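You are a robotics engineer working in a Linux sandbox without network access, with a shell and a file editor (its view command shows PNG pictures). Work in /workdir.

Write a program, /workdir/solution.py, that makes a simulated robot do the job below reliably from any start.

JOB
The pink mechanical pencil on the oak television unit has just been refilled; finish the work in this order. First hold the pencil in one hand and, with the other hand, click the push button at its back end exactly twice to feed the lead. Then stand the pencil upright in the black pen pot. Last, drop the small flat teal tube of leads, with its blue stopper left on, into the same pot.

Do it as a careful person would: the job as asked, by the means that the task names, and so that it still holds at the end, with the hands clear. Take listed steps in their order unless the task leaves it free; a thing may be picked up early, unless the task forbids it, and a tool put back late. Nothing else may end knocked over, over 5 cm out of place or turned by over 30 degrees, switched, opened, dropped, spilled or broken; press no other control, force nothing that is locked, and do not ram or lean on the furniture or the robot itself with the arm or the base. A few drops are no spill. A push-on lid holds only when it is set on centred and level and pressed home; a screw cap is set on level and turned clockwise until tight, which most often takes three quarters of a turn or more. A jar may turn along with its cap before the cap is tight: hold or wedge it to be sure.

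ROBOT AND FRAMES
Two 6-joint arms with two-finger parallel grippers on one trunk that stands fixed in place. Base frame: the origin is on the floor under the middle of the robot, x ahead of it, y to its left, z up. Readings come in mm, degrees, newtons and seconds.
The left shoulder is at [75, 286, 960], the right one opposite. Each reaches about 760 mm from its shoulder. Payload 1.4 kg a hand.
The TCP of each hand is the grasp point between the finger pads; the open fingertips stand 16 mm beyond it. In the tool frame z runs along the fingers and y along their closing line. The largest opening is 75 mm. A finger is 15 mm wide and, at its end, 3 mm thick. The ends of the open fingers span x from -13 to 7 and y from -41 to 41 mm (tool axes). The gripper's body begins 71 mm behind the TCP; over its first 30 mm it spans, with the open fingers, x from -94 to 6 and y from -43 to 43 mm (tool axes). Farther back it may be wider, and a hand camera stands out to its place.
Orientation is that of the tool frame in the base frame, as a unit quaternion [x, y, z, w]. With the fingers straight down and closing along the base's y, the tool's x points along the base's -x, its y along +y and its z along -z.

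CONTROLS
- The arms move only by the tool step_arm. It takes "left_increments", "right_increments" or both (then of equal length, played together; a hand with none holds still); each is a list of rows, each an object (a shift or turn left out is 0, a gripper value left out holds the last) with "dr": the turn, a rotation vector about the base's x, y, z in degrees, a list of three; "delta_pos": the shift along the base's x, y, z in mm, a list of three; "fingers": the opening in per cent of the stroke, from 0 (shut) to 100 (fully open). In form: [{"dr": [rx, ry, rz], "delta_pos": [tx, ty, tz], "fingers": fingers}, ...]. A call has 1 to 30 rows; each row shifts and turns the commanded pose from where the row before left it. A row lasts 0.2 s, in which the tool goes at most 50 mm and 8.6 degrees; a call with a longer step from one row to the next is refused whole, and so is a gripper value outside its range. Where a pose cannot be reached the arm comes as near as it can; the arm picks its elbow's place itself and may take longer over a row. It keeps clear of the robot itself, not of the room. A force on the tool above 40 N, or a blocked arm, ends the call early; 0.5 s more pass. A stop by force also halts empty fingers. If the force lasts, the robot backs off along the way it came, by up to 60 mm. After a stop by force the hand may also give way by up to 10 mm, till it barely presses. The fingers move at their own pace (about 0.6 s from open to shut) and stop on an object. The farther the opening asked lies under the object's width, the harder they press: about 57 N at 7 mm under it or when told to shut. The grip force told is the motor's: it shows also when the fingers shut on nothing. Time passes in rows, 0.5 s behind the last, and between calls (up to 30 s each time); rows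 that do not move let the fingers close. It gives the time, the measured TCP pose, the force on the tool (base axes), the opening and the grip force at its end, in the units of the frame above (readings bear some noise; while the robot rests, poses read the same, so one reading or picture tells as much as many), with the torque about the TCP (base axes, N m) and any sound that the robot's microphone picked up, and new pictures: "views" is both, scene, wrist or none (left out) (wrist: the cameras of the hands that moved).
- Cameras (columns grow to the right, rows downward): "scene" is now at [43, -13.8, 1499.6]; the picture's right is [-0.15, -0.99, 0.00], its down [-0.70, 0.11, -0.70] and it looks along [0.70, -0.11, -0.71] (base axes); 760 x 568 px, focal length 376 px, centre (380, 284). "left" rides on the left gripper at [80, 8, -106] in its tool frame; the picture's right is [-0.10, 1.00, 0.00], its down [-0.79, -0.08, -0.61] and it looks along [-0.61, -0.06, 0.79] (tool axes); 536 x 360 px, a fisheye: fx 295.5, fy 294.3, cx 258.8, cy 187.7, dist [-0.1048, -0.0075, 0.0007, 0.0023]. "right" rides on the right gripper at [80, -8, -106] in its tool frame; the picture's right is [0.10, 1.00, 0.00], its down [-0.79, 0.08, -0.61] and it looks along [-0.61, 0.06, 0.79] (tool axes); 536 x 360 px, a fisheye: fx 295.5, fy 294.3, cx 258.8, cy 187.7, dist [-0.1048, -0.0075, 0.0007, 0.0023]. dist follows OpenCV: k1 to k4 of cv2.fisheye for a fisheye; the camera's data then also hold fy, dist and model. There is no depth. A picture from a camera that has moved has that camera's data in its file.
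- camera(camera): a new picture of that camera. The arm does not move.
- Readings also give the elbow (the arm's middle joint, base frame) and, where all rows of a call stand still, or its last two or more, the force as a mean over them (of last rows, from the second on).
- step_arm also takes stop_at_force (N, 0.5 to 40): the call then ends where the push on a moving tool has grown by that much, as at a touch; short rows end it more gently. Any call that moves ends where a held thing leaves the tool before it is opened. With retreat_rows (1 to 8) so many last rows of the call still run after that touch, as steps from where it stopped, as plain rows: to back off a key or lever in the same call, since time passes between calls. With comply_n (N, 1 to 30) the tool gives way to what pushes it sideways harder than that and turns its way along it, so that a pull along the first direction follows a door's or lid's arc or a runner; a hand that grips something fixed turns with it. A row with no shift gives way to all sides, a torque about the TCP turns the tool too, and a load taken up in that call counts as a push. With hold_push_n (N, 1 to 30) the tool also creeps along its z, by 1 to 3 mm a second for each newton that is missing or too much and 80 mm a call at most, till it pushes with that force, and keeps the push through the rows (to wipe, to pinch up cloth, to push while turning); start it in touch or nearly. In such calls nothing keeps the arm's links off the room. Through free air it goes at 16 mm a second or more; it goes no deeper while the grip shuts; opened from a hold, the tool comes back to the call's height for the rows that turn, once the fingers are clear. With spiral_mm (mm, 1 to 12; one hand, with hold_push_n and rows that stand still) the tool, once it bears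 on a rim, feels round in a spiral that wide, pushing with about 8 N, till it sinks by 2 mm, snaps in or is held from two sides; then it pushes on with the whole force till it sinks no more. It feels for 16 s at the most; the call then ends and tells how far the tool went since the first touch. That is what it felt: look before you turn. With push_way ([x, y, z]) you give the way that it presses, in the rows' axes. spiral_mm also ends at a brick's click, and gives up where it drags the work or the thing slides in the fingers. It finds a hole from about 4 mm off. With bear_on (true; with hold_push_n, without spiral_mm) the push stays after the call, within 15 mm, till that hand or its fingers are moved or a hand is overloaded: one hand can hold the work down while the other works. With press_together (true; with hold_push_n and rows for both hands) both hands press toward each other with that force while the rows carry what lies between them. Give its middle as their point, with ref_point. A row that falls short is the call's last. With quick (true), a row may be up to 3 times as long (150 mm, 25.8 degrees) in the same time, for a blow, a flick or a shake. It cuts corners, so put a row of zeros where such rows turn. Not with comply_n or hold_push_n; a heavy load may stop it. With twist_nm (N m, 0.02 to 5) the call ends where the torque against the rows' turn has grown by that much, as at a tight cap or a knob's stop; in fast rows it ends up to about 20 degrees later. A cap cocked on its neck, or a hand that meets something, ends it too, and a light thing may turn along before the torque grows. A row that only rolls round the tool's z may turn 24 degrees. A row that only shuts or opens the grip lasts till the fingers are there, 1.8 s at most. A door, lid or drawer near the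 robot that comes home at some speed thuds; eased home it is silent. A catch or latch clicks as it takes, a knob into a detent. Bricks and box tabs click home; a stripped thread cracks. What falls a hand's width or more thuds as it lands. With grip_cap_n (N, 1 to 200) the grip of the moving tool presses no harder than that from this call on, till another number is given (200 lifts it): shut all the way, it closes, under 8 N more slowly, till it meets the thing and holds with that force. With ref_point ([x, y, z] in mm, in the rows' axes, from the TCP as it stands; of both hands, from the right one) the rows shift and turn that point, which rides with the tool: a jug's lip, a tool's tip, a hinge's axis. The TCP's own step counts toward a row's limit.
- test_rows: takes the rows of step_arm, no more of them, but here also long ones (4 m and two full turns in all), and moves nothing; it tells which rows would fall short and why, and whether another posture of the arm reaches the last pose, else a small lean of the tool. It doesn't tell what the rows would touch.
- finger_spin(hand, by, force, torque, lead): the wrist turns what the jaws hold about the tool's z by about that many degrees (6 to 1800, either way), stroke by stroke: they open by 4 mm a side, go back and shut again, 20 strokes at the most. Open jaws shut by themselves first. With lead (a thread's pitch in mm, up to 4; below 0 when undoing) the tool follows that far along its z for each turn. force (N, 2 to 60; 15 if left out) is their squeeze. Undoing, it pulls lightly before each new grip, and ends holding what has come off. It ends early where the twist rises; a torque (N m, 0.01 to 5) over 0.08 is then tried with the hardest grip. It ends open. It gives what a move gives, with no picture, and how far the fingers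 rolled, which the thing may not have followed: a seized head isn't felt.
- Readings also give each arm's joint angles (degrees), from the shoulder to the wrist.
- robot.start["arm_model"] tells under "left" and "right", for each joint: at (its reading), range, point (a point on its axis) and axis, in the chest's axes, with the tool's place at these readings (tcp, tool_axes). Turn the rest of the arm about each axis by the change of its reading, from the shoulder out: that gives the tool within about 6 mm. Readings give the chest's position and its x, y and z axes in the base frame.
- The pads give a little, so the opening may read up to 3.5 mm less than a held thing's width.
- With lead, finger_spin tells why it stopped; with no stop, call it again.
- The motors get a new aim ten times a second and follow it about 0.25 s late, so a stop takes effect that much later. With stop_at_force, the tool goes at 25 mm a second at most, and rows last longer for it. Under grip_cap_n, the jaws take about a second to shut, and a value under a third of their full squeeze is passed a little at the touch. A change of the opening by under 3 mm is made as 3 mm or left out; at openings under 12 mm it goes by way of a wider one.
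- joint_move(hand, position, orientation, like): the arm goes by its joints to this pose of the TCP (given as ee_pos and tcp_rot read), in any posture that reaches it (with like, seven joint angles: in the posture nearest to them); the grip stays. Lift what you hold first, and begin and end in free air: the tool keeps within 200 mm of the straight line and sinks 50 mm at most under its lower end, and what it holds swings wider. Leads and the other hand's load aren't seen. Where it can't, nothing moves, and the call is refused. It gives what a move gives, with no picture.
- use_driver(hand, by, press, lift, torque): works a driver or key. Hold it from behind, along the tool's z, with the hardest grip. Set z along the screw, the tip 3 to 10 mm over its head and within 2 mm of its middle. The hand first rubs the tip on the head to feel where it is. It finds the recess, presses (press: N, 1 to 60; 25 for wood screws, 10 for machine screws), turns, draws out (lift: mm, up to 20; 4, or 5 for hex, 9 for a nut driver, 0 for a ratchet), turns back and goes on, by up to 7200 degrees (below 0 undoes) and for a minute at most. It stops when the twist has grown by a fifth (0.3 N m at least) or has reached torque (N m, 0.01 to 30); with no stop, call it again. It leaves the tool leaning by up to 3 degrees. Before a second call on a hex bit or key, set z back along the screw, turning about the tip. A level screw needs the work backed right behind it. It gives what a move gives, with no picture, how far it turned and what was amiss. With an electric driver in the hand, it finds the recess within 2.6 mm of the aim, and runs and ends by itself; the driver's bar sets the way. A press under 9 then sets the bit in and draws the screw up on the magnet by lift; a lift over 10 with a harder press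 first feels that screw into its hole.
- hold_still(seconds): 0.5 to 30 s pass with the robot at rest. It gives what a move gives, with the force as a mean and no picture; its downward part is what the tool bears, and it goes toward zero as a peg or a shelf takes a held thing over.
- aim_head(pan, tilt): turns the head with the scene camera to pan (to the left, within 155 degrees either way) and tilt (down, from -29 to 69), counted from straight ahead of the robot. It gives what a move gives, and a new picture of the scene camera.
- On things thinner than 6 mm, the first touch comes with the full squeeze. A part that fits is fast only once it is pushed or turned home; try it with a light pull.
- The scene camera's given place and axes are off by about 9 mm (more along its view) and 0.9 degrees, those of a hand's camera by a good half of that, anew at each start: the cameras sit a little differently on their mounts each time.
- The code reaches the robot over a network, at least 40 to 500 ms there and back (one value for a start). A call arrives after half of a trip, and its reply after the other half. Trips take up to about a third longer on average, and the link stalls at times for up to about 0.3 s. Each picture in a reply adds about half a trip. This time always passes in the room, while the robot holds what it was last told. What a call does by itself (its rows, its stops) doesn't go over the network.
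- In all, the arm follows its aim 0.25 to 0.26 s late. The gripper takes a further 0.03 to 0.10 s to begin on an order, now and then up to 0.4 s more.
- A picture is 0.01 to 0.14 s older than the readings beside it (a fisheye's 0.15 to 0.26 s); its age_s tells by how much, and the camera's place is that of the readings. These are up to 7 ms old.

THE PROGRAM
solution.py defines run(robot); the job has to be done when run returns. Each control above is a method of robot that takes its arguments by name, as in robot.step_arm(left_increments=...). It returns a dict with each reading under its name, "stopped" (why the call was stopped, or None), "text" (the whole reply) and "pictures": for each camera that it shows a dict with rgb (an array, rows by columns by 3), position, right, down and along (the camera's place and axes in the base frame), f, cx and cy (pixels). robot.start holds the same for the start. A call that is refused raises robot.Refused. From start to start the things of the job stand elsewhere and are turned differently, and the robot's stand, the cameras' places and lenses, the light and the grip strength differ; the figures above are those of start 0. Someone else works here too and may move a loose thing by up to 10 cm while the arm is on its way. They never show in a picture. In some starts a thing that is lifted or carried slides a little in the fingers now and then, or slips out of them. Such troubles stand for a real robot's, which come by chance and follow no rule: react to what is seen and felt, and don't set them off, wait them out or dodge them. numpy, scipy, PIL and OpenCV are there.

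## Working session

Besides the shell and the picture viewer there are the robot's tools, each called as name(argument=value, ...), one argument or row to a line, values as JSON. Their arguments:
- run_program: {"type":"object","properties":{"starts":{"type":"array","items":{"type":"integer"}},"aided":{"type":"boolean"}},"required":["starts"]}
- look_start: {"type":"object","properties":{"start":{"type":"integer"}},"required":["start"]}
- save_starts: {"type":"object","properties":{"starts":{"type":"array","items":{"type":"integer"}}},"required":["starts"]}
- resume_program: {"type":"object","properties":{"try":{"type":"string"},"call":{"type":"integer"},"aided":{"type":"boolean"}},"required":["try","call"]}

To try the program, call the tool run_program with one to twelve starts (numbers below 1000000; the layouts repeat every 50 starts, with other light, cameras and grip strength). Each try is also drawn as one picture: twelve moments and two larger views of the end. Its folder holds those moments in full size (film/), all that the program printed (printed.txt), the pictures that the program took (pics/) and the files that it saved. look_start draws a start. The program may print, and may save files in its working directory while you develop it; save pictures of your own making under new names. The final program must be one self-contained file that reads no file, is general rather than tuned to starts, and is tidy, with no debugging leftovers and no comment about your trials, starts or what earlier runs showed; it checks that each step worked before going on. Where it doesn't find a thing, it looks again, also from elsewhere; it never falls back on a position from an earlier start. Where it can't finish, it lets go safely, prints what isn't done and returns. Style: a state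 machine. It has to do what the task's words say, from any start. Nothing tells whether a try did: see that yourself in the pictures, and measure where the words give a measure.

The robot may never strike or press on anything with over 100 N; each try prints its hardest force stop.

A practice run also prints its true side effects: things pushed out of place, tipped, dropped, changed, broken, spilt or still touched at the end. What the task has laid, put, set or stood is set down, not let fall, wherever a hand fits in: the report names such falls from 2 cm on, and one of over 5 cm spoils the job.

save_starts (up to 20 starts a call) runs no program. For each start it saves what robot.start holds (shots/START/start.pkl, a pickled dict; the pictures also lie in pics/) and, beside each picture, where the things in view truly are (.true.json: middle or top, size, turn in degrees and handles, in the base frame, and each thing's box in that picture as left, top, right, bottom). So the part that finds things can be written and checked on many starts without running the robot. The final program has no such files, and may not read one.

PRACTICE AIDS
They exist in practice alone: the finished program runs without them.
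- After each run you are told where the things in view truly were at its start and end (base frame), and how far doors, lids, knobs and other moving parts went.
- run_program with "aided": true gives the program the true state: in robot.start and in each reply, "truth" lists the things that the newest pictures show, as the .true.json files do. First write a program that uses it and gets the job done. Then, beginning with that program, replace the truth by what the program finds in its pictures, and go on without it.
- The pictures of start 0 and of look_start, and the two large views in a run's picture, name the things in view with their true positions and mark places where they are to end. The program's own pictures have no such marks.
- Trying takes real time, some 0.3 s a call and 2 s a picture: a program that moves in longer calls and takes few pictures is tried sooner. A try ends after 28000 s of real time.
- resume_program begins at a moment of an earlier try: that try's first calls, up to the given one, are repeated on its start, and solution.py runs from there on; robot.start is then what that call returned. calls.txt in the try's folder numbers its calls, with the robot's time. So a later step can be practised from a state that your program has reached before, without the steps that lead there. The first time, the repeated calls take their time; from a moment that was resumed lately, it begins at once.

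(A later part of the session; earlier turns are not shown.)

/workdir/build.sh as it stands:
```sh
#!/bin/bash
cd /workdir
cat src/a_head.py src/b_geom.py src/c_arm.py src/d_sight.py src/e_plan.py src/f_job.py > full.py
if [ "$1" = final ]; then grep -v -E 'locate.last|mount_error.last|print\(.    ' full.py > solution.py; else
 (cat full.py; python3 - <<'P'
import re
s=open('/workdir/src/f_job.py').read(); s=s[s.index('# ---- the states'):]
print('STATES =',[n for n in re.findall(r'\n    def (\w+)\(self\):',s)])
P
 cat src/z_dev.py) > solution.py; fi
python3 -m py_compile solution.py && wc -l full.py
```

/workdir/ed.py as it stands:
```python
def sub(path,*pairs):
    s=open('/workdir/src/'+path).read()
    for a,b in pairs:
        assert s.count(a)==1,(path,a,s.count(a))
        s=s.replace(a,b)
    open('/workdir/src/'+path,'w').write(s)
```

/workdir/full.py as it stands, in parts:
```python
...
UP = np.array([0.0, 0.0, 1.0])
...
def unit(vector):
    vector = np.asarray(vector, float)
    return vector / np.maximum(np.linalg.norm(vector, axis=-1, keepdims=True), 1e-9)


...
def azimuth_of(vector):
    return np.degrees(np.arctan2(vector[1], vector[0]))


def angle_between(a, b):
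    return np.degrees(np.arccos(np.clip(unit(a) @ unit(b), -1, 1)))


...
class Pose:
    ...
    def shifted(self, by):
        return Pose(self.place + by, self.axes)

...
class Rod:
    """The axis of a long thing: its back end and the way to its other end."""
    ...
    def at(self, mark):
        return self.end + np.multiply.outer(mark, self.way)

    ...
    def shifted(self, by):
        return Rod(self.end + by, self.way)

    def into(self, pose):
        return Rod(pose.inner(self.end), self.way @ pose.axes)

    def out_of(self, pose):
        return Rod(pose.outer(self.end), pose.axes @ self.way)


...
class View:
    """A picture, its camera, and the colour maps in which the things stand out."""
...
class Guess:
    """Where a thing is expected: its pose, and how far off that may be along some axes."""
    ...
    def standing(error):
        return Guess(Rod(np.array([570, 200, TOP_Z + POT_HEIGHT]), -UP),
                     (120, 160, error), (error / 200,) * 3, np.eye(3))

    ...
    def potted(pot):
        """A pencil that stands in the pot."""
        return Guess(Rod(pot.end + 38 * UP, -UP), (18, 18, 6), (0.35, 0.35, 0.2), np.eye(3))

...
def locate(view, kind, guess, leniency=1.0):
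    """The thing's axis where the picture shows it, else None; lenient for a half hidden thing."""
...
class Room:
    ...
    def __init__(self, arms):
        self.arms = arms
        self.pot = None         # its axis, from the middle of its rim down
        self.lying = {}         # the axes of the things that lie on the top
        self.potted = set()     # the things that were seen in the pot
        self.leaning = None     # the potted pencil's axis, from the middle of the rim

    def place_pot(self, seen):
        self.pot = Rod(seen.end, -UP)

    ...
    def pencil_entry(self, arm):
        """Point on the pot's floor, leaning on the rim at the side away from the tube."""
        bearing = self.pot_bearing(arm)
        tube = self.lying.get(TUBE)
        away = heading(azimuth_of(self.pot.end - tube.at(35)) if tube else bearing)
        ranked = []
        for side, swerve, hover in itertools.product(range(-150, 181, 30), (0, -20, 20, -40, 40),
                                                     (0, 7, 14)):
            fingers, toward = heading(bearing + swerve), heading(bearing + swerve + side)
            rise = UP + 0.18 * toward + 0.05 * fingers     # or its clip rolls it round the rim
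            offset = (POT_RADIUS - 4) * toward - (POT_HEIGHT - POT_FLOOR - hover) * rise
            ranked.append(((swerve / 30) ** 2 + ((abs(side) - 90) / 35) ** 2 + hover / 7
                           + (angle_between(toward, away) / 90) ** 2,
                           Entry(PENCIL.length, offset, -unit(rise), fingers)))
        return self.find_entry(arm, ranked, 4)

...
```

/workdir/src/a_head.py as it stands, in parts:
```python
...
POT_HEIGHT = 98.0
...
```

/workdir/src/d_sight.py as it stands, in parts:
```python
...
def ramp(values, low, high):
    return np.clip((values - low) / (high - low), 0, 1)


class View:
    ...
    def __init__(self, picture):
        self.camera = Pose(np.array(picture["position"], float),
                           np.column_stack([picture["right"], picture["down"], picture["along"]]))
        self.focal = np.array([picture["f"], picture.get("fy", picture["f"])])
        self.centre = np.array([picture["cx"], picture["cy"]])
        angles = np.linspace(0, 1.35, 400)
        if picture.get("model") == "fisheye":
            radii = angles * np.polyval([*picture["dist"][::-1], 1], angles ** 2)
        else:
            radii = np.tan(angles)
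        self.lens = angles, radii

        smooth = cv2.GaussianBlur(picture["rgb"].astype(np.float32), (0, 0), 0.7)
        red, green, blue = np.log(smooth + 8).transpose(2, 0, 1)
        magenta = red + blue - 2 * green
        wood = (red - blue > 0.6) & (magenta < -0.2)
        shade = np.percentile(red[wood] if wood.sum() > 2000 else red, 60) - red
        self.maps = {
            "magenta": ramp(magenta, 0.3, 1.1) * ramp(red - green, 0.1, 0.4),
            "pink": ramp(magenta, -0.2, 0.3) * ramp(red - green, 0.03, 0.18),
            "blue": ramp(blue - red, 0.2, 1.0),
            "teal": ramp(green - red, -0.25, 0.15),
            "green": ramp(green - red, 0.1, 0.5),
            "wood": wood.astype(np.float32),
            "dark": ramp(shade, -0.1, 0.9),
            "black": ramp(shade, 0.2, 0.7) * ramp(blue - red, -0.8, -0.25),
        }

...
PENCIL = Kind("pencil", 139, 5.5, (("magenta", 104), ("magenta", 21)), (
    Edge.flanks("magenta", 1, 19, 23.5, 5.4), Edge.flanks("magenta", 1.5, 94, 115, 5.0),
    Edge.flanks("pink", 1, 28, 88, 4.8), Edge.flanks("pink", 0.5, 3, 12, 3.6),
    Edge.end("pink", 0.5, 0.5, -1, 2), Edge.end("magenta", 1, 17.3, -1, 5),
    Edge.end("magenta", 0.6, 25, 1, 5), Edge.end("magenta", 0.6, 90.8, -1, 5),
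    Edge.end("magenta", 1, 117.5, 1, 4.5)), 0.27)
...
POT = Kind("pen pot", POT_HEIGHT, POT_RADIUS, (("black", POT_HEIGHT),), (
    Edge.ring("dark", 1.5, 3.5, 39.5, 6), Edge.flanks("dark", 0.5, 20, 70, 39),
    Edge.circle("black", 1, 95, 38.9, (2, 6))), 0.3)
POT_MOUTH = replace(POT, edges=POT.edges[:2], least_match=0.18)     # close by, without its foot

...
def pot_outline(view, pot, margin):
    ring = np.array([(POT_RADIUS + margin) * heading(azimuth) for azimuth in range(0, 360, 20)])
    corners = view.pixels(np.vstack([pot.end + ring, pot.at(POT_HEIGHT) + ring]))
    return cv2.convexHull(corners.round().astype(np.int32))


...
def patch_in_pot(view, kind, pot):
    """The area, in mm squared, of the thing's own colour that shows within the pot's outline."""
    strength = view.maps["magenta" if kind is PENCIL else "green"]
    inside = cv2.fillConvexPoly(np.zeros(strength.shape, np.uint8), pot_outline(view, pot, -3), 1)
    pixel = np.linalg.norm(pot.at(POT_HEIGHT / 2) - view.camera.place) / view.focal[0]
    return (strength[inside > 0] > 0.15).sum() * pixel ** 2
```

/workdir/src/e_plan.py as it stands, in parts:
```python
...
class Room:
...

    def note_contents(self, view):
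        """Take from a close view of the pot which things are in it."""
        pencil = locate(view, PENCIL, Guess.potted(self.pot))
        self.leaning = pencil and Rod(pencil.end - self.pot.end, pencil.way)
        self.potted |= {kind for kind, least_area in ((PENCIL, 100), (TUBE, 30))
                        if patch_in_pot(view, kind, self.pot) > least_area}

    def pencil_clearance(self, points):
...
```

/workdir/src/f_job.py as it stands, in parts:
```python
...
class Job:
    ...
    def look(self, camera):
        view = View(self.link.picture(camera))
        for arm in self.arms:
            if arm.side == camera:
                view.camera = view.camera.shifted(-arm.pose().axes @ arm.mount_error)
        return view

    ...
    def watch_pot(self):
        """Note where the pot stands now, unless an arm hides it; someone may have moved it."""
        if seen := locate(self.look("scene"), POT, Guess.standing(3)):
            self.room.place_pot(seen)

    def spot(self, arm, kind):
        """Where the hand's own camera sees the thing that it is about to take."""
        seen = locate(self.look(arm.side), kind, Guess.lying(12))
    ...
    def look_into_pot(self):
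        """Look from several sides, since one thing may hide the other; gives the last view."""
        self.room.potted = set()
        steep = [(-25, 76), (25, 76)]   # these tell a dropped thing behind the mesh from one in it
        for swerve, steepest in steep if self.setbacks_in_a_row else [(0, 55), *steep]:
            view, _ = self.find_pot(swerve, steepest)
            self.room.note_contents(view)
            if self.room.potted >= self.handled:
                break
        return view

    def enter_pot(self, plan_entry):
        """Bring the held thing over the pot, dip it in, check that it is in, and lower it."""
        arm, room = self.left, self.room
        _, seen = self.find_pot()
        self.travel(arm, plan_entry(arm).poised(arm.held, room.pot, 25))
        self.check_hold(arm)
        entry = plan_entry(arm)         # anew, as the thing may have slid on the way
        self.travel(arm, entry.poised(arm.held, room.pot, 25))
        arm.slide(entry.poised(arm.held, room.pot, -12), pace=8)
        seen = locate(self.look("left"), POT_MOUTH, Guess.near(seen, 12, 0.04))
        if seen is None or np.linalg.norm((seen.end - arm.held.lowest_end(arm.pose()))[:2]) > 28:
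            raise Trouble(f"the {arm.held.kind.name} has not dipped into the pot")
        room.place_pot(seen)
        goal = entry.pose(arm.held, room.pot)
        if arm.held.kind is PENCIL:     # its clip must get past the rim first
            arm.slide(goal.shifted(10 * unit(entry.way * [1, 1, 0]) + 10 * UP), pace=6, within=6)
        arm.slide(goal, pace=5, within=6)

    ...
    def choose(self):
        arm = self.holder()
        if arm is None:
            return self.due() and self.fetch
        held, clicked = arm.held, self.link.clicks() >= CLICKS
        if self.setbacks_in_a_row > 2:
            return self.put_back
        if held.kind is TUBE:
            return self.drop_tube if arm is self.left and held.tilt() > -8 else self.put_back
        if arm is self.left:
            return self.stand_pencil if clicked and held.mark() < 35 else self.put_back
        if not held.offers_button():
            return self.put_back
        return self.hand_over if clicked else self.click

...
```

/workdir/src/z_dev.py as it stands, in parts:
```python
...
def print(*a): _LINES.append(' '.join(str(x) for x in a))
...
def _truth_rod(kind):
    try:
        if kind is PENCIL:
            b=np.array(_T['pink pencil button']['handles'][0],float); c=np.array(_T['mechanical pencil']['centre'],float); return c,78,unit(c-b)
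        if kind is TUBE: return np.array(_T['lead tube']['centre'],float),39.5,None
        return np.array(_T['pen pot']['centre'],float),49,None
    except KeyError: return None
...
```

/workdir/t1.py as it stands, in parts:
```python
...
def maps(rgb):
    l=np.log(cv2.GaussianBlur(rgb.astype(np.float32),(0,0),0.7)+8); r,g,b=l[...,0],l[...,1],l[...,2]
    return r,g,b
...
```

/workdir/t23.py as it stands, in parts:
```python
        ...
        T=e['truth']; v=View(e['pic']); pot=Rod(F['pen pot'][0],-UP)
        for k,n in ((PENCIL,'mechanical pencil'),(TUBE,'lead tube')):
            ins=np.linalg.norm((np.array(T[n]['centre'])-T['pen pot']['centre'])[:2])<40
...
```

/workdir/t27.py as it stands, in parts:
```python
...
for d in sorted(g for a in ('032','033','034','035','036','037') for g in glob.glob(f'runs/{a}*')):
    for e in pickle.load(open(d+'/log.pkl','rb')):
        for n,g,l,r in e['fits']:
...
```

```bash
cd /workdir && cmp solution.py final_v2.py && echo same; grep -n -E '^import|^from|open\(|print\(' solution.py
```

```text
same
12:import contextlib
13:import functools
14:import itertools
15:from dataclasses import dataclass, replace
17:import cv2
18:import numpy as np
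19:from scipy.spatial import cKDTree
20:from scipy.spatial.transform import Rotation
934:                print(f"Setback: {trouble}.")
1357:        print(f"Not done: {'; '.join(missing)}." if missing else "The job is done.")
```

```bash
cd /workdir && python3 - <<'P'
import cv2,glob,numpy as np
def tile(p,g=1.0):
    im=cv2.imread(p)[0:260,110:430]; im=np.clip(im.astype(float)*g,0,255).astype(np.uint8); cv2.putText(im,p.split('/')[1][9:]+' '+p.split('/')[-1][:3],(3,14),0,0.5,(0,255,255),1); return im
a=sorted(glob.glob('runs/044_start90003/pics/*_left.png')); print([x[-12:-9] for x in a])
a=[x for x in a if int(x[-12:-9])>=125][:12]
cv2.imwrite('v/a.png',np.vstack([np.hstack([tile(p,1.3) for p in a[i:i+4]]) for i in (0,4,8)]))
b=sorted(glob.glob('runs/044_start212220/pics/*_left.png'))[-12:]
cv2.imwrite('v/b.png',np.vstack([np.hstack([tile(p,1.3) for p in b[i:i+4]]) for i in (0,4,8)]))
P
```

```text
['000', '002', '044', '046', '049', '058', '061', '069', '077', '080', '083', '085', '087', '092', '097', '101', '103', '114', '120', '124', '133', '144', '147', '149', '152', '159', '161', '164', '169', '171', '173', '176', '194', '196', '198', '217', '219', '221', '240', '242', '244', '263', '265', '267', '286', '288', '290', '309', '311', '313']
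```

View /workdir/v/a.png

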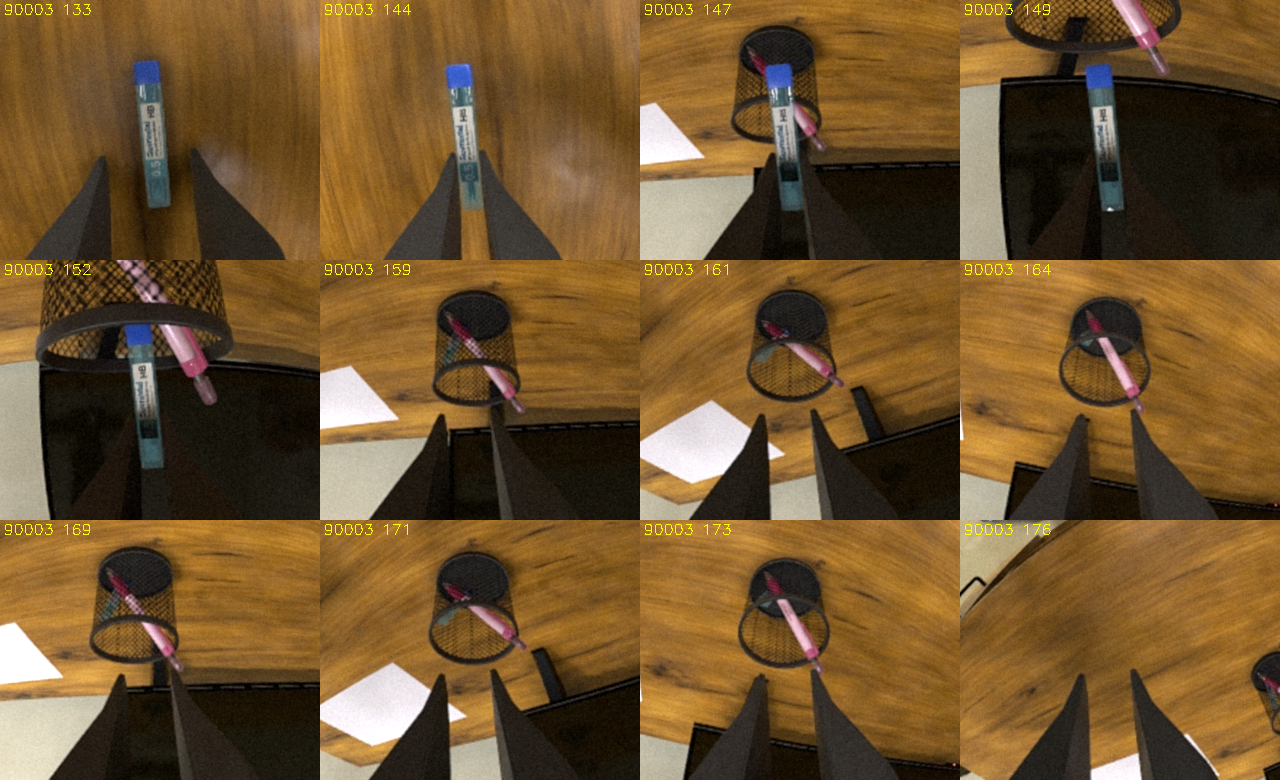

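View /workdir/v/b.png

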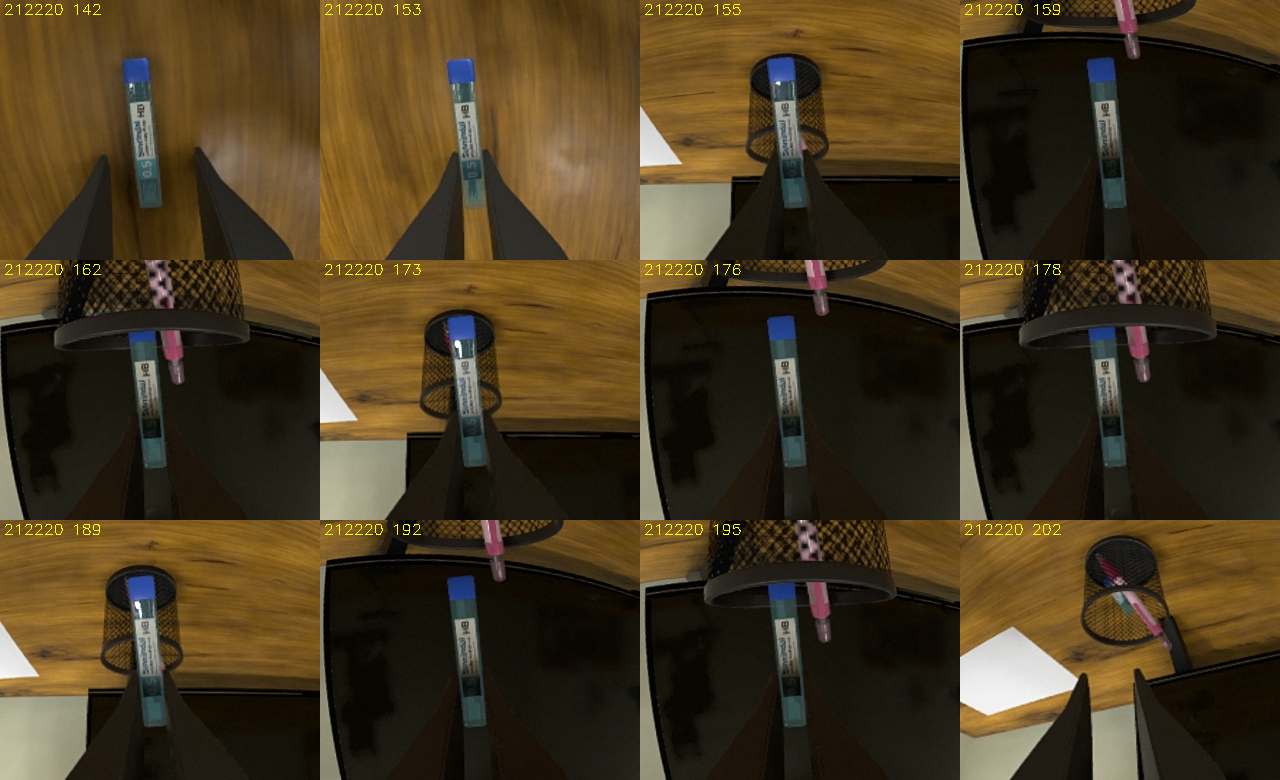

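```bash
cd /workdir && cat > t28.py <<'P'
# collect dip views and pot-check views from the unaided runs
import sys,json,glob,os,pickle,numpy as np,cv2
import importlib.util
from multiprocessing import Pool
sp=importlib.util.spec_from_file_location('fin','/workdir/full.py'); F=importlib.util.module_from_spec(sp); sys.modules['fin']=F; sp.loader.exec_module(F)
np.set_printoptions(precision=0,suppress=True,linewidth=200)
def load(p):
    d=json.load(open(p[:-4]+'.json')); d['rgb']=cv2.imread(p)[...,::-1].copy(); return d
def job(d):
    calls=[l.split()[-1] for l in open(d+'/calls.txt')]
    ps=sorted(glob.glob(d+'/pics/*_left.png')); J=[json.load(open(p[:-4]+'.json')) for p in ps]
    sc=sorted(glob.glob(d+'/pics/*_scene.png'))
    pot=None
    for s in sc[::-1]:
        pot=F.locate(F.View(load(s)),F.POT,F.Guess.standing(3),1.25)
        if pot: break
    dist=[np.linalg.norm(np.array(j['position'])-pot.end) for j in J]
    aim=[F.angle_between(pot.end-np.array(j['position']),j['along']) for j in J]
    az=[abs((F.azimuth_of(j['along'])-F.azimuth_of(pot.end-[75,286,0])+180)%360-180) for j in J]
    near=[a<175 and b<50 and j['along'][2]>-0.75 for a,b,j in zip(dist,az,J)]
    dips=[i for i in range(12,len(ps)) if near[i] and near[i-1] and not near[i-2]]
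    out=[]
    for k,i in enumerate(dips):
        v=F.View(load(ps[i-2])); g=F.locate(v,F.POT,F.Guess.standing(12))
        out.append(dict(run=d[5:],kind='dip',n=k,path=ps[i],pot=None if g is None else (g.end,g.way)))
    for i in ([dips[0]+1] if dips else [])+list(range(dips[-1]+1,min(len(ps),dips[-1]+7)) if len(dips)>1 else []):
        v=F.View(load(ps[i])); g=F.locate(v,F.POT,F.Guess.standing(12))
        if g is None: continue
        pen=F.locate(v,F.PENCIL,F.Guess.potted(F.Rod(g.end,-F.UP)))
        out.append(dict(run=d[5:],kind='before' if i==dips[0]+1 else 'after',path=ps[i],pot=(g.end,g.way),pen=None if pen is None else (pen.end,pen.way)))
    return out
if __name__=='__main__':
    D=sorted(g for a in ('038','039','040','041','042','043','044') for g in glob.glob(f'runs/{a}*'))
    with Pool(8) as p: R=p.map(job,D)
    pickle.dump(R,open('t28.pkl','wb'))
    print('dips',[sum(e['kind']=='dip' for e in r) for r in R])
    for r in R:
        L=[(e['kind'],None if e['pen'] is None else round(F.angle_between(e['pen'][1],-F.UP))) for e in r if e['kind']!='dip']
        if any(l is None or l>24 for _,l in L): print(r[0]['run'],L[:3])
P
time OMP_NUM_THREADS=1 python3 t28.py; nproc
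```

```text
dips [1, 1, 1, 1, 1, 1, 1, 1, 1, 1, 1, 1, 1, 1, 1, 1, 1, 1, 1, 1, 1, 1, 1, 1, 1, 1, 1, 1, 1, 1, 1, 1, 1, 1, 1, 1, 1, 1, 1, 1, 1, 3, 1, 1, 1, 1, 1, 1, 0, 1, 1, 1, 1, 1, 1, 1, 1, 2, 1, 1, 1, 1, 1, 1, 3, 1, 1, 1, 1, 1, 1, 1, 1, 1]
040_start628 [('before', 31)]
041_start733 [('before', 33)]
043_start933 [('before', 28)]
043_start934 [('before', 45), ('after', 27)]
044_start212220 [('before', None), ('after', 31)]
044_start34524 [('before', 29)]
044_start67841 [('before', 31)]
044_start90003 [('before', 29)]
2
real	1m44.731s
user	3m19.201s
sys	0m4.841s
```

```bash
cd /workdir && cat > t29.py <<'P'
from t28 import *
R=pickle.load(open('t28.pkl','rb'))
def job2(r):
    if not r: return r
    d='runs/'+r[0]['run']
    for e in r:
        if e['kind']=='before': e['kind']='after' if sum(x['kind']=='dip' for x in r)==1 else 'skip'
    num=lambda p:int(p.split('/')[-1][:3])
    sc=[num(p) for p in sorted(glob.glob(d+'/pics/*_scene.png'))]
    second=[n for n in sc if n+1 in sc and n>60][0]
    p=[p for p in sorted(glob.glob(d+'/pics/*_left.png')) if num(p)<second][-1]
    v=F.View(load(p)); g=F.locate(v,F.POT,F.Guess.standing(12)); pen=F.locate(v,F.PENCIL,F.Guess.potted(F.Rod(g.end,-F.UP)))
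    r.append(dict(run=d[5:],kind='before',path=p,pot=(g.end,g.way),pen=None if pen is None else (pen.end,pen.way)))
    if '90003' in d:
        for n in (161,164,169,171,173):
            p=f'{d}/pics/{n}_left.png'; g=F.locate(F.View(load(p)),F.POT,F.Guess.standing(12)); r.append(dict(run=d[5:],kind='after',path=p,pot=(g.end,g.way),pen=None))
    return r
if __name__=='__main__':
    with Pool(2) as p: R=p.map(job2,R)
    pickle.dump(R,open('t29.pkl','wb'))
    for r in R:
        L=[(e['kind'],None if e['pen'] is None else round(F.angle_between(e['pen'][1],-F.UP))) for e in r if e['kind'] in('before','after')]
        if any(l is None or l>24 for _,l in L): print(r[0]['run'],L[0],L[-1] if '90003' not in r[0]['run'] else L[1])
P
OMP_NUM_THREADS=1 python3 t29.py; cat > t30.py <<'P'
from t28 import *
R=pickle.load(open('t29.pkl','rb'))
def areas(e):
    pic=load(e['path']); v=F.View(pic); pot=F.Rod(e['pot'][0],-F.UP)
    sm=cv2.GaussianBlur(pic['rgb'].astype(np.float32),(0,0),0.7); r,g,b=np.log(sm+8).transpose(2,0,1)
    ins=cv2.fillConvexPoly(np.zeros(r.shape,np.uint8),F.pot_outline(v,pot,-3),1)>0
    px=(np.linalg.norm(pot.at(49)-v.camera.place)/v.focal[0])**2
    out={'now':F.patch_in_pot(v,F.TUBE,pot)}
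    gr=g-r
    for s in (1.0,1.8):
        sm2=cv2.GaussianBlur(pic['rgb'].astype(np.float32),(0,0),s); r2,g2,b2=np.log(sm2+8).transpose(2,0,1)
        neutral=np.median((g2-r2)[ins&(v.maps['black']>0.8)])
        for t in (0.08,0.12,0.16): out[f's{s} rel{t}']=((g2-r2-neutral)[ins]>t).sum()*px
        for t in (0.04,0.08,0.12): out[f's{s} abs{t}']=((g2-r2)[ins]>t).sum()*px
    out['neutral*100']=100*neutral
    return out
A={k:[(e['run'],areas(e)) for r in R for e in r if e['kind']==k] for k in('before','after')}
for key in A['before'][0][1]:
    print(f'{key:14s} out max',np.sort([a[key] for _,a in A['before']])[-4:],' in min',np.sort([a[key] for n,a in A['after'] if '90003' not in n])[:4],' 90003',np.array([a[key] for n,a in A['after'] if '90003' in n]))
P
OMP_NUM_THREADS=1 python3 t30.py
```

```text
038_start534 ('after', 24) ('before', 29)
040_start628 ('after', 31) ('before', 31)
041_start733 ('after', 33) ('before', 33)
043_start933 ('after', 28) ('before', 26)
043_start934 ('after', 27) ('before', 19)
044_start212220 ('after', 31) ('before', 30)
044_start34524 ('after', 29) ('before', 29)
044_start67841 ('after', 31) ('before', 32)
044_start90003 ('after', 29) ('before', 29)
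now            out max [0. 2. 2. 6.]  in min [ 46.  90. 115. 121.]  90003 [5. 6. 5. 1. 0. 1.]
s1.0 rel0.08   out max [40. 56. 59. 72.]  in min [178. 237. 242. 370.]  90003 [168. 135.  91. 185. 129.  99.]
s1.0 rel0.12   out max [1. 3. 4. 5.]  in min [140. 172. 201. 296.]  90003 [118.  80.  43. 121.  66.  44.]
s1.0 rel0.16   out max [0. 0. 0. 1.]  in min [109. 112. 165. 202.]  90003 [84. 34. 26. 74. 28. 26.]
s1.0 abs0.04   out max [  88.  169.  531. 1773.]  in min [148. 242. 266. 315.]  90003 [120.  93.  46. 125.  78.  50.]
s1.0 abs0.08   out max [  1.   3.   9. 556.]  in min [124. 199. 205. 242.]  90003 [84. 49. 29. 80. 38. 30.]
s1.0 abs0.12   out max [ 0.  0.  2. 31.]  in min [ 88. 130. 153. 169.]  90003 [38. 12. 13. 20.  4. 12.]
s1.8 rel0.08   out max [0. 0. 0. 0.]  in min [167. 201. 212. 364.]  90003 [138. 108.  80. 133.  88.  71.]
s1.8 rel0.12   out max [0. 0. 0. 0.]  in min [126. 129. 169. 275.]  90003 [101.  46.  48.  92.  44.  43.]
s1.8 rel0.16   out max [0. 0. 0. 0.]  in min [ 91.  94. 128. 188.]  90003 [56.  0. 21. 42.  1. 17.]
s1.8 abs0.04   out max [   3.   16.  299. 1778.]  in min [132. 213. 230. 300.]  90003 [100.  63.  48.  95.  54.  44.]
s1.8 abs0.08   out max [  0.   0.   0. 330.]  in min [ 97. 151. 170. 215.]  90003 [54.  0. 21. 47.  7. 20.]
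s1.8 abs0.12   out max [0. 0. 0. 0.]  in min [ 50.  99. 128. 140.]  90003 [9. 0. 4. 0. 0. 0.]
neutral*100    out max [0. 0. 1. 4.]  in min [-12. -11. -11. -10.]  90003 [-8. -7. -8. -8. -7. -8.]
```

```bash
cd /workdir && cat > t31.py <<'P'
from t28 import *
from dataclasses import replace
R=pickle.load(open('t29.pkl','rb'))
cases=[]
for r in R:
    if not r: continue
    b=[e for e in r if e['kind']=='before'][0]
    for e in r:
        if e['kind']=='dip' and e['pot']: cases.append((e,b))
def job(c):
    e,b=c; v=F.View(load(e['path'])); g=F.Rod(*e['pot']); out={}
    for k,m,s,l in (('v1',F.POT,12,2.5),('v1_8',F.POT,8,2.5),('v2',F.POT_MOUTH,12,1),('v2_8',F.POT_MOUTH,8,1),('v2_6',F.POT_MOUTH,6,1)):
        r=F.locate(v,m,F.Guess.near(g,s,0.04),leniency=9)
        out[k]=(r.end-g.end,F.locate.last[0].max())
    ex=F.Rod(b['pen'][0]-b['pot'][0]+g.end,b['pen'][1])
    r=F.locate(v,F.PENCIL,F.Guess.near(ex,12,0.08),leniency=9)
    out['pencil']=(r.at(20)-ex.at(20),F.locate.last[0].max())
    return out
if __name__=='__main__':
    with Pool(2) as p: O=p.map(job,cases)
    for k in O[0]:
        D=np.array([o[k][0] for o in O]); S=np.array([o[k][1] for o in O])
        print(k,len(D),'mean',D.mean(0),'sd',D.std(0),'worst',np.sort(np.hypot(*D[:,:2].T))[-7:],'score',100*np.sort(S)[[0,1,2,3,4,5,len(S)//2]])
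    for (e,b),o in zip(cases,O):
        if any(s in e['run'] for s in ('738','934','212220')): print(e['run'][9:],{k:(o[k][0],round(100*o[k][1])) for k in ('v1','v2','v2_8','pencil')}.__repr__().replace('array','').replace('.',''))
P
OMP_NUM_THREADS=1 python3 t31.py
```

```text
v1 78 mean [ 4. -3. -2.] sd [7. 5. 5.] worst [16. 17. 22. 22. 22. 30. 37.] score [11. 11. 11. 11. 12. 15. 36.]
v1_8 78 mean [ 3. -1. -1.] sd [5. 4. 5.] worst [10. 11. 11. 12. 15. 17. 19.] score [10. 10. 10. 11. 12. 15. 35.]
v2 78 mean [ 4. -3. -1.] sd [6. 6. 6.] worst [19. 22. 22. 22. 29. 31. 33.] score [17. 18. 19. 20. 21. 22. 53.]
v2_8 78 mean [ 2. -2. -1.] sd [5. 4. 5.] worst [10. 11. 11. 12. 19. 20. 21.] score [16. 16. 16. 17. 18. 22. 53.]
v2_6 78 mean [ 2. -1. -1.] sd [5. 3. 4.] worst [ 9. 10. 10. 10. 11. 11. 12.] score [14. 15. 16. 16. 17. 22. 53.]
pencil 78 mean [-2. -1.  1.] sd [6. 4. 5.] worst [12. 14. 14. 14. 14. 14. 20.] score [ 5. 14. 18. 21. 34. 35. 54.]
738 {'v1': (([ 30, -22,   9]), 30), 'v2': (([ 13, -14,   8]), 37), 'v2_8': (([ 13, -14,   8]), 35), 'pencil': (([  6, -12,  12]), 81)}
738 {'v1': (([ 26, -16,   9]), 28), 'v2': (([ 17, -13,   8]), 39), 'v2_8': (([ 17, -13,   8]), 37), 'pencil': (([  7, -10,  12]), 82)}
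738 {'v1': (([ 17, -13,   9]), 25), 'v2': (([ 17, -13,   9]), 39), 'v2_8': (([-3, -1,  6]), 37), 'pencil': (([  7, -10,  12]), 76)}
934 {'v1': (([ 0, -4, -6]), 12), 'v2': (([ 0, -4, -5]), 18), 'v2_8': (([ 0, -4, -5]), 18), 'pencil': (([-10,  -6, -29]), 5)}
934 {'v1': (([  5,  -6, -21]), 11), 'v2': (([ -3,  -5, -26]), 21), 'v2_8': (([ 7, -7, 12]), 16), 'pencil': (([12,  7, -5]), 18)}
212220 {'v1': (([  9, -20,  -4]), 11), 'v2': (([  9, -20,  -4]), 17), 'v2_8': (([ -1,  -1, -14]), 16), 'pencil': (([ 1,  1, -3]), 36)}
212220 {'v1': (([ -5,   1, -17]), 11), 'v2': (([ 17, -24,  24]), 19), 'v2_8': (([  4, -19,  -3]), 16), 'pencil': (([ 0,  5, -2]), 35)}
212220 {'v1': (([-7, -3, -2]), 11), 'v2': (([ 18, -25,  13]), 20), 'v2_8': (([-7, -3, -2]), 17), 'pencil': (([-0,  4, -3]), 37)}
```

```bash
cd /workdir && python3 - <<'P'
from ed import sub
sub('d_sight.py',('''            "green": ramp(green - red, 0.1, 0.5),
''','''            "green": cv2.GaussianBlur(green - red, (0, 0), 1.7),
'''),
('''POT_MOUTH = replace(POT, edges=POT.edges[:2], least_match=0.18)''','''POT_MOUTH = replace(POT, edges=POT.edges[:2], least_match=0.16)'''),
('''    strength = view.maps["magenta" if kind is PENCIL else "green"]
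    inside = cv2.fillConvexPoly(np.zeros(strength.shape, np.uint8), pot_outline(view, pot, -3), 1)
    pixel = np.linalg.norm(pot.at(POT_HEIGHT / 2) - view.camera.place) / view.focal[0]
    return (strength[inside > 0] > 0.15).sum() * pixel ** 2
''','''    blank = np.zeros(view.maps["black"].shape, np.uint8)
    inside = cv2.fillConvexPoly(blank, pot_outline(view, pot, -3), 1) > 0
    if kind is PENCIL:
        coloured = view.maps["magenta"][inside] > 0.15
    else:       # the tube is faint behind the mesh, so it is set against the pot's own grey
        green, black = view.maps["green"][inside], view.maps["black"][inside] > 0.8
        coloured = green > (np.median(green[black]) if black.any() else 0) + 0.09
    pixel = np.linalg.norm(pot.at(POT_HEIGHT / 2) - view.camera.place) / view.focal[0]
    return coloured.sum() * pixel ** 2
'''))
sub('e_plan.py',('''    def note_contents(self, view):
        """Take from a close view of the pot which things are in it."""''','''    def note_contents(self, view, handled):
        """Take from a close view of the pot which of the things handled so far are in it."""'''),
('''                        if patch_in_pot(view, kind, self.pot) > least_area}
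''','''                        if kind in handled and patch_in_pot(view, kind, self.pot) > least_area}

    def pot_close_by(self, view, expected):
        """The pot in a view from its rim, where a pencil in it is the better landmark."""
        if PENCIL in self.potted and self.leaning:
            pencil = self.leaning.shifted(expected.end)
            if seen := locate(view, PENCIL, Guess.near(pencil, 12, 0.08)):
                return expected.shifted(seen.at(20) - pencil.at(20))
        return locate(view, POT_MOUTH, Guess.near(expected, 10, 0.04))
'''))
sub('f_job.py',('self.room.note_contents(view)','self.room.note_contents(view, self.handled)'),
('''locate(self.look("left"), POT_MOUTH, Guess.near(seen, 12, 0.04))''','''room.pot_close_by(self.look("left"), seen)'''))
P
./build.sh final; cat > t32.py <<'P'
from t28 import *
R=pickle.load(open('t29.pkl','rb'))
A={k:[(e['run'],F.patch_in_pot(F.View(load(e['path'])),F.TUBE,F.Rod(e['pot'][0],-F.UP))) for r in R for e in r if e['kind']==k] for k in('before','after')}
print('out max',np.sort([a for _,a in A['before']])[-4:],' in min',np.sort([a for n,a in A['after'] if '90003' not in n])[:4],' 90003',np.array([a for n,a in A['after'] if '90003' in n]))
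# true lean at the pencil's dip against the pot's seen axis
rows=[]
for d in sorted(g for a in ('032','033','035','036','037') for g in glob.glob(f'runs/{a}*')):
    L=pickle.load(open(d+'/log.pkl','rb')); held=None
    for e in L:
        for n,g,l,r in e['fits']:
            if l==1.4 and r and n=='pencil': held=F.Rod(*r).into(F.Pose(*e['tool']))
            if n=='pen pot' and l==2.5 and r and e['state']=='stand_pencil':
                T=e['truth']; w=F.unit(np.array(T['mechanical pencil']['centre'],float)-T['pink pencil button']['handles'][0])
                bel=held.out_of(F.Pose(*e['tool'])).way
                rows.append(np.r_[(bel-w)[:2],g[1][:2],r[1][:2]])
X=np.degrees(np.array(rows)); np.set_printoptions(precision=2)
print(len(X),'mean',X.mean(0),'sd',X.std(0))
for i in (0,1):
    for j in (2,4):
        k,c=np.polyfit(X[:,j+i],X[:,i],1); print('axis',i,'view',j,'slope %.2f icpt %.2f resid %.2f'%(k,c,np.std(X[:,i]-k*X[:,j+i]-c)),'plain diff mean %.2f sd %.2f'%((X[:,i]-X[:,j+i]).mean(),(X[:,i]-X[:,j+i]).std()))
P
OMP_NUM_THREADS=1 python3 t32.py
```

```text
1377 full.py
out max [0. 0. 0. 0.]  in min [154. 185. 205. 343.]  90003 [131.  89.  64. 122.  70.  54.]
44 mean [-0.06  0.44  0.97  0.03  0.    0.38] sd [2.35 1.92 1.95 2.   2.21 2.39]
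axis 0 view 2 slope 1.12 icpt -1.14 resid 0.86 plain diff mean -1.02 sd 0.89
axis 0 view 4 slope 0.92 icpt -0.06 resid 1.18 plain diff mean -0.06 sd 1.19
axis 1 view 2 slope 0.91 icpt 0.41 resid 0.61 plain diff mean 0.40 sd 0.64
axis 1 view 4 slope 0.68 icpt 0.18 resid 1.02 plain diff mean 0.06 sd 1.28
```

```bash
cd /workdir && python3 - <<'P'
from ed import sub
sub('e_plan.py',('''        self.lying = {}         # the axes''','''        self.plumb = -UP        # the way down, as the pot's axis shows it to the left hand
        self.lying = {}         # the axes'''),
('''            rise = UP + 0.18 * toward + 0.05 * fingers     # or its clip rolls it round the rim
''','''            rise = 0.2 * toward + 0.065 * fingers - self.plumb      # or it rolls round the rim
'''))
sub('f_job.py',('''            room.place_pot(seen)
            if moved < 45:
''','''            room.place_pot(seen)
            room.plumb = seen.way
            if moved < 45:
'''))
P
./build.sh; awk 'length>100' full.py
```

```text
1379 full.py
```

run_program(
  starts=[534,628,733,933,212220,34524,67841,90003,934,738],
  aided=true,
)

```text
start 534: the program ran to its end; ended at 265 s after 143 calls; force stops 0; side effects: none; picture: runs/045_start534/film.png
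truly, at the start (base frame, mm): mechanical pencil middle [550.0, -161.0, 716.0], turned 0.0 degrees; pen pot middle [685.0, 235.0, 759.0], turned 90.0 degrees; lead tube middle [550.0, 14.0, 713.0], turned 0.0 degrees
truly, at the end (base frame, mm): mechanical pencil middle [687.0, 256.0, 773.0], turned 179.0 degrees; pink pencil button middle [687.0, 273.0, 839.0], slid to -0.0 (shut 0.0, open 3.0); pen pot middle [691.0, 234.0, 759.0], turned 90.0 degrees; lead tube middle [692.0, 235.0, 734.0], turned -69.0 degrees; pen middle [450.0, 750.0, 715.0], turned -90.0 degrees; pen middle [550.0, 750.0, 715.0], turned -90.0 degrees; top grey drawer middle [521.0, 640.0, 549.0], slid to 0.0 (shut 0.0, open 400.0); lead tube cap middle [664.0, 224.0, 719.0], turned -69.0 degrees
truly, parts that move: top grey drawer slides from 0 (shut) to 400 (open) mm: 0 at the start, 0 to 0 on the way, 0 at the end; pink pencil button slides from 0 (shut) to 3 (open) mm: -0 at the start, -0 to 3 on the way, -0 at the end; wood door turns from 0 (shut) to 100 (open) degrees: 0 at the start, 0 to 0 on the way, 0 at the end
The job is done.
END t 265.1 click click

start 628: the program ran to its end; ended at 247 s after 130 calls; force stops 0; side effects: none; picture: runs/045_start628/film.png
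truly, at the start (base frame, mm): mechanical pencil middle [500.0, -61.0, 716.0], turned 0.0 degrees; pen pot middle [633.0, 241.0, 759.0], turned 93.0 degrees; lead tube middle [500.0, 114.0, 713.0], turned 0.0 degrees
truly, at the end (base frame, mm): mechanical pencil middle [631.0, 265.0, 773.0], turned -171.0 degrees; pink pencil button middle [635.0, 279.0, 840.0], slid to -0.0 (shut 0.0, open 3.0); pen pot middle [634.0, 241.0, 759.0], turned 93.0 degrees; lead tube middle [636.0, 241.0, 733.0], turned -86.0 degrees; lead tube cap middle [605.0, 239.0, 719.0], turned -86.0 degrees; pen middle [500.0, 850.0, 715.0], turned -90.0 degrees; top grey drawer middle [471.0, 740.0, 549.0], slid to 0.0 (shut 0.0, open 400.0)
truly, parts that move: top grey drawer slides from 0 (shut) to 400 (open) mm: 0 at the start, 0 to 0 on the way, 0 at the end; pink pencil button slides from 0 (shut) to 3 (open) mm: -0 at the start, -0 to 3 on the way, -0 at the end; wood door turns from 0 (shut) to 100 (open) degrees: 0 at the start, 0 to 0 on the way, 0 at the end
The job is done.
END t 247.3 click click

start 733: the program ran to its end; ended at 274 s after 134 calls; force stops 0; side effects: none; picture: runs/045_start733/film.png
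truly, at the start (base frame, mm): mechanical pencil middle [550.0, -111.0, 716.0], turned 0.0 degrees; pen pot middle [659.0, 100.0, 759.0], turned -116.0 degrees; lead tube middle [550.0, 64.0, 713.0], turned 0.0 degrees
truly, at the end (base frame, mm): mechanical pencil middle [657.0, 124.0, 773.0], turned -173.0 degrees; pink pencil button middle [660.0, 138.0, 840.0], slid to -0.0 (shut 0.0, open 3.0); pen pot middle [661.0, 100.0, 759.0], turned -117.0 degrees; lead tube middle [663.0, 99.0, 734.0], turned -82.0 degrees; pen middle [450.0, 800.0, 715.0], turned -90.0 degrees; pen middle [550.0, 800.0, 715.0], turned -90.0 degrees; top grey drawer middle [521.0, 690.0, 549.0], slid to 0.0 (shut 0.0, open 400.0)
truly, parts that move: top grey drawer slides from 0 (shut) to 400 (open) mm: 0 at the start, 0 to 0 on the way, 0 at the end; pink pencil button slides from 0 (shut) to 3 (open) mm: -0 at the start, -0 to 3 on the way, -0 at the end; wood door turns from 0 (shut) to 100 (open) degrees: 0 at the start, 0 to 0 on the way, 0 at the end
The job is done.
END t 274.3 click click

start 933: the program ran to its end; ended at 256 s after 137 calls; force stops 0; side effects: none; picture: runs/045_start933/film.png
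truly, at the start (base frame, mm): mechanical pencil middle [550.0, -111.0, 716.0], turned 0.0 degrees; pen pot middle [659.0, 100.0, 759.0], turned -116.0 degrees; lead tube middle [550.0, 64.0, 713.0], turned 0.0 degrees
truly, at the end (base frame, mm): mechanical pencil middle [659.0, 123.0, 773.0], turned 155.0 degrees; pink pencil button middle [666.0, 138.0, 839.0], slid to -0.0 (shut 0.0, open 3.0); pen pot middle [660.0, 100.0, 759.0], turned -116.0 degrees; lead tube middle [662.0, 100.0, 733.0], turned -101.0 degrees; pen middle [450.0, 800.0, 715.0], turned -90.0 degrees; pen middle [550.0, 800.0, 715.0], turned -90.0 degrees; top grey drawer middle [521.0, 690.0, 549.0], slid to 0.0 (shut 0.0, open 400.0)
truly, parts that move: top grey drawer slides from 0 (shut) to 400 (open) mm: 0 at the start, 0 to 0 on the way, 0 at the end; pink pencil button slides from 0 (shut) to 3 (open) mm: -0 at the start, -0 to 3 on the way, -0 at the end; wood door turns from 0 (shut) to 100 (open) degrees: 0 at the start, 0 to 0 on the way, 0 at the end
The job is done.
END t 255.7 click click

start 212220: the program ran to its end; ended at 257 s after 136 calls; force stops 0; side effects: none; picture: runs/045_start212220/film.png
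truly, at the start (base frame, mm): mechanical pencil middle [550.0, -61.0, 716.0], turned 0.0 degrees; pen pot middle [682.0, 339.0, 759.0], turned -122.0 degrees; lead tube middle [550.0, 114.0, 713.0], turned 0.0 degrees
truly, at the end (base frame, mm): mechanical pencil middle [676.0, 363.0, 773.0], turned -154.0 degrees; pink pencil button middle [673.0, 378.0, 839.0], slid to -0.0 (shut 0.0, open 3.0); pen pot middle [681.0, 341.0, 759.0], turned -123.0 degrees; lead tube middle [683.0, 341.0, 732.0], turned -78.0 degrees; lead tube cap middle [653.0, 334.0, 719.0], turned -78.0 degrees; pen middle [550.0, 850.0, 715.0], turned -90.0 degrees; top grey drawer middle [521.0, 740.0, 549.0], slid to 0.0 (shut 0.0, open 400.0)
truly, parts that move: top grey drawer slides from 0 (shut) to 400 (open) mm: 0 at the start, 0 to 0 on the way, 0 at the end; pink pencil button slides from 0 (shut) to 3 (open) mm: -0 at the start, -0 to 3 on the way, -0 at the end; wood door turns from 0 (shut) to 100 (open) degrees: 0 at the start, 0 to 0 on the way, 0 at the end
The job is done.
END t 256.6 click click

start 34524: the program ran to its end; ended at 295 s after 138 calls; force stops 0; side effects: none; picture: runs/045_start34524/film.png
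truly, at the start (base frame, mm): mechanical pencil middle [500.0, -111.0, 716.0], turned 0.0 degrees; pen pot middle [585.0, 112.0, 759.0], turned -44.0 degrees; lead tube middle [500.0, 64.0, 713.0], turned 0.0 degrees
truly, at the end (base frame, mm): mechanical pencil middle [596.0, 135.0, 774.0], turned 174.0 degrees; pink pencil button middle [601.0, 146.0, 841.0], slid to -0.0 (shut 0.0, open 3.0); pen pot middle [587.0, 112.0, 759.0], turned -44.0 degrees; lead tube middle [584.0, 110.0, 731.0], turned 61.0 degrees; pen middle [400.0, 800.0, 715.0], turned -90.0 degrees; pen middle [500.0, 800.0, 715.0], turned -90.0 degrees; top grey drawer middle [471.0, 690.0, 549.0], slid to 0.0 (shut 0.0, open 400.0)
truly, parts that move: top grey drawer slides from 0 (shut) to 400 (open) mm: 0 at the start, 0 to 0 on the way, 0 at the end; pink pencil button slides from 0 (shut) to 3 (open) mm: -0 at the start, -0 to 3 on the way, -0 at the end; wood door turns from 0 (shut) to 100 (open) degrees: 0 at the start, 0 to 0 on the way, 0 at the end
The job is done.
END t 295.0 click click

start 67841: the program ran to its end; ended at 286 s after 135 calls; force stops 0; side effects: none; picture: runs/045_start67841/film.png
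truly, at the start (base frame, mm): mechanical pencil middle [500.0, -111.0, 716.0], turned 0.0 degrees; pen pot middle [519.0, 189.0, 759.0], turned -169.0 degrees; lead tube middle [500.0, 64.0, 713.0], turned 0.0 degrees
truly, at the end (base frame, mm): mechanical pencil middle [535.0, 219.0, 774.0], turned 155.0 degrees; pink pencil button middle [538.0, 231.0, 840.0], slid to -0.0 (shut 0.0, open 3.0); pen pot middle [528.0, 195.0, 759.0], turned -167.0 degrees; lead tube middle [527.0, 194.0, 731.0], turned 119.0 degrees; pen middle [400.0, 800.0, 715.0], turned -90.0 degrees; pen middle [500.0, 800.0, 715.0], turned -90.0 degrees; top grey drawer middle [471.0, 690.0, 549.0], slid to 0.0 (shut 0.0, open 400.0)
truly, parts that move: top grey drawer slides from 0 (shut) to 400 (open) mm: 0 at the start, 0 to 0 on the way, 0 at the end; pink pencil button slides from 0 (shut) to 3 (open) mm: -0 at the start, -0 to 3 on the way, -0 at the end; wood door turns from 0 (shut) to 100 (open) degrees: 0 at the start, 0 to 0 on the way, 0 at the end
The job is done.
END t 285.8 click click

start 90003: the program ran to its end; ended at 268 s after 130 calls; force stops 0; side effects: none; picture: runs/045_start90003/film.png
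truly, at the start (base frame, mm): mechanical pencil middle [500.0, -111.0, 716.0], turned 0.0 degrees; pen pot middle [602.0, 270.0, 759.0], turned -168.0 degrees; lead tube middle [500.0, 65.0, 713.0], turned 0.0 degrees
truly, at the end (base frame, mm): mechanical pencil middle [609.0, 299.0, 773.0], turned -178.0 degrees; pink pencil button middle [612.0, 313.0, 840.0], slid to -0.0 (shut 0.0, open 3.0); pen pot middle [605.0, 276.0, 759.0], turned -170.0 degrees; lead tube middle [607.0, 273.0, 732.0], turned -95.0 degrees; lead tube cap middle [575.0, 276.0, 719.0], turned -95.0 degrees; pen middle [400.0, 800.0, 715.0], turned -90.0 degrees; pen middle [500.0, 800.0, 715.0], turned -90.0 degrees; top grey drawer middle [471.0, 690.0, 549.0], slid to 0.0 (shut 0.0, open 400.0)
truly, parts that move: top grey drawer slides from 0 (shut) to 400 (open) mm: 0 at the start, 0 to 0 on the way, 0 at the end; pink pencil button slides from 0 (shut) to 3 (open) mm: -0 at the start, -0 to 3 on the way, -0 at the end; wood door turns from 0 (shut) to 100 (open) degrees: 0 at the start, 0 to 0 on the way, 0 at the end
The job is done.
END t 268.0 click click

start 934: the program ran to its end; ended at 320 s after 158 calls; force stops 0; side effects: none; picture: runs/045_start934/film.png
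truly, at the start (base frame, mm): mechanical pencil middle [550.0, -161.0, 716.0], turned 0.0 degrees; pen pot middle [685.0, 235.0, 759.0], turned 90.0 degrees; lead tube middle [550.0, 14.0, 713.0], turned 0.0 degrees
truly, at the end (base frame, mm): mechanical pencil middle [685.0, 256.0, 773.0], turned -157.0 degrees; pink pencil button middle [685.0, 274.0, 838.0], slid to -0.0 (shut 0.0, open 3.0); pen pot middle [687.0, 235.0, 759.0], turned 90.0 degrees; lead tube middle [689.0, 235.0, 733.0], turned -103.0 degrees; pen middle [450.0, 750.0, 715.0], turned -90.0 degrees; pen middle [550.0, 750.0, 715.0], turned -90.0 degrees; top grey drawer middle [521.0, 640.0, 549.0], slid to 0.0 (shut 0.0, open 400.0); lead tube cap middle [658.0, 239.0, 720.0], turned -103.0 degrees
truly, parts that move: top grey drawer slides from 0 (shut) to 400 (open) mm: 0 at the start, 0 to 0 on the way, 0 at the end; pink pencil button slides from 0 (shut) to 3 (open) mm: -0 at the start, -0 to 3 on the way, -0 at the end; wood door turns from 0 (shut) to 100 (open) degrees: 0 at the start, 0 to 0 on the way, 0 at the end
The job is done.
END t 319.9 click click

start 738: the program ran to its end; ended at 303 s after 138 calls; force stops 0; side effects: none; picture: runs/045_start738/film.png
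truly, at the start (base frame, mm): mechanical pencil middle [450.0, -111.0, 716.0], turned 0.0 degrees; pen pot middle [547.0, 177.0, 759.0], turned -67.0 degrees; lead tube middle [450.0, 64.0, 713.0], turned 0.0 degrees
truly, at the end (base frame, mm): mechanical pencil middle [543.0, 159.0, 771.0], turned 147.0 degrees; pink pencil button middle [550.0, 136.0, 835.0], slid to -0.0 (shut 0.0, open 3.0); pen pot middle [549.0, 176.0, 759.0], turned -68.0 degrees; lead tube middle [548.0, 180.0, 731.0], turned 67.0 degrees; pen middle [450.0, 800.0, 715.0], turned -90.0 degrees; pen middle [350.0, 800.0, 715.0], turned -90.0 degrees; top grey drawer middle [421.0, 690.0, 549.0], slid to 0.0 (shut 0.0, open 400.0); lead tube cap middle [577.0, 168.0, 744.0], turned 67.0 degrees
truly, parts that move: top grey drawer slides from 0 (shut) to 400 (open) mm: 0 at the start, 0 to 0 on the way, 0 at the end; pink pencil button slides from 0 (shut) to 3 (open) mm: -0 at the start, -0 to 3 on the way, -0 at the end; wood door turns from 0 (shut) to 100 (open) degrees: 0 at the start, 0 to 0 on the way, 0 at the end
The job is done.
END t 302.8 click click
```

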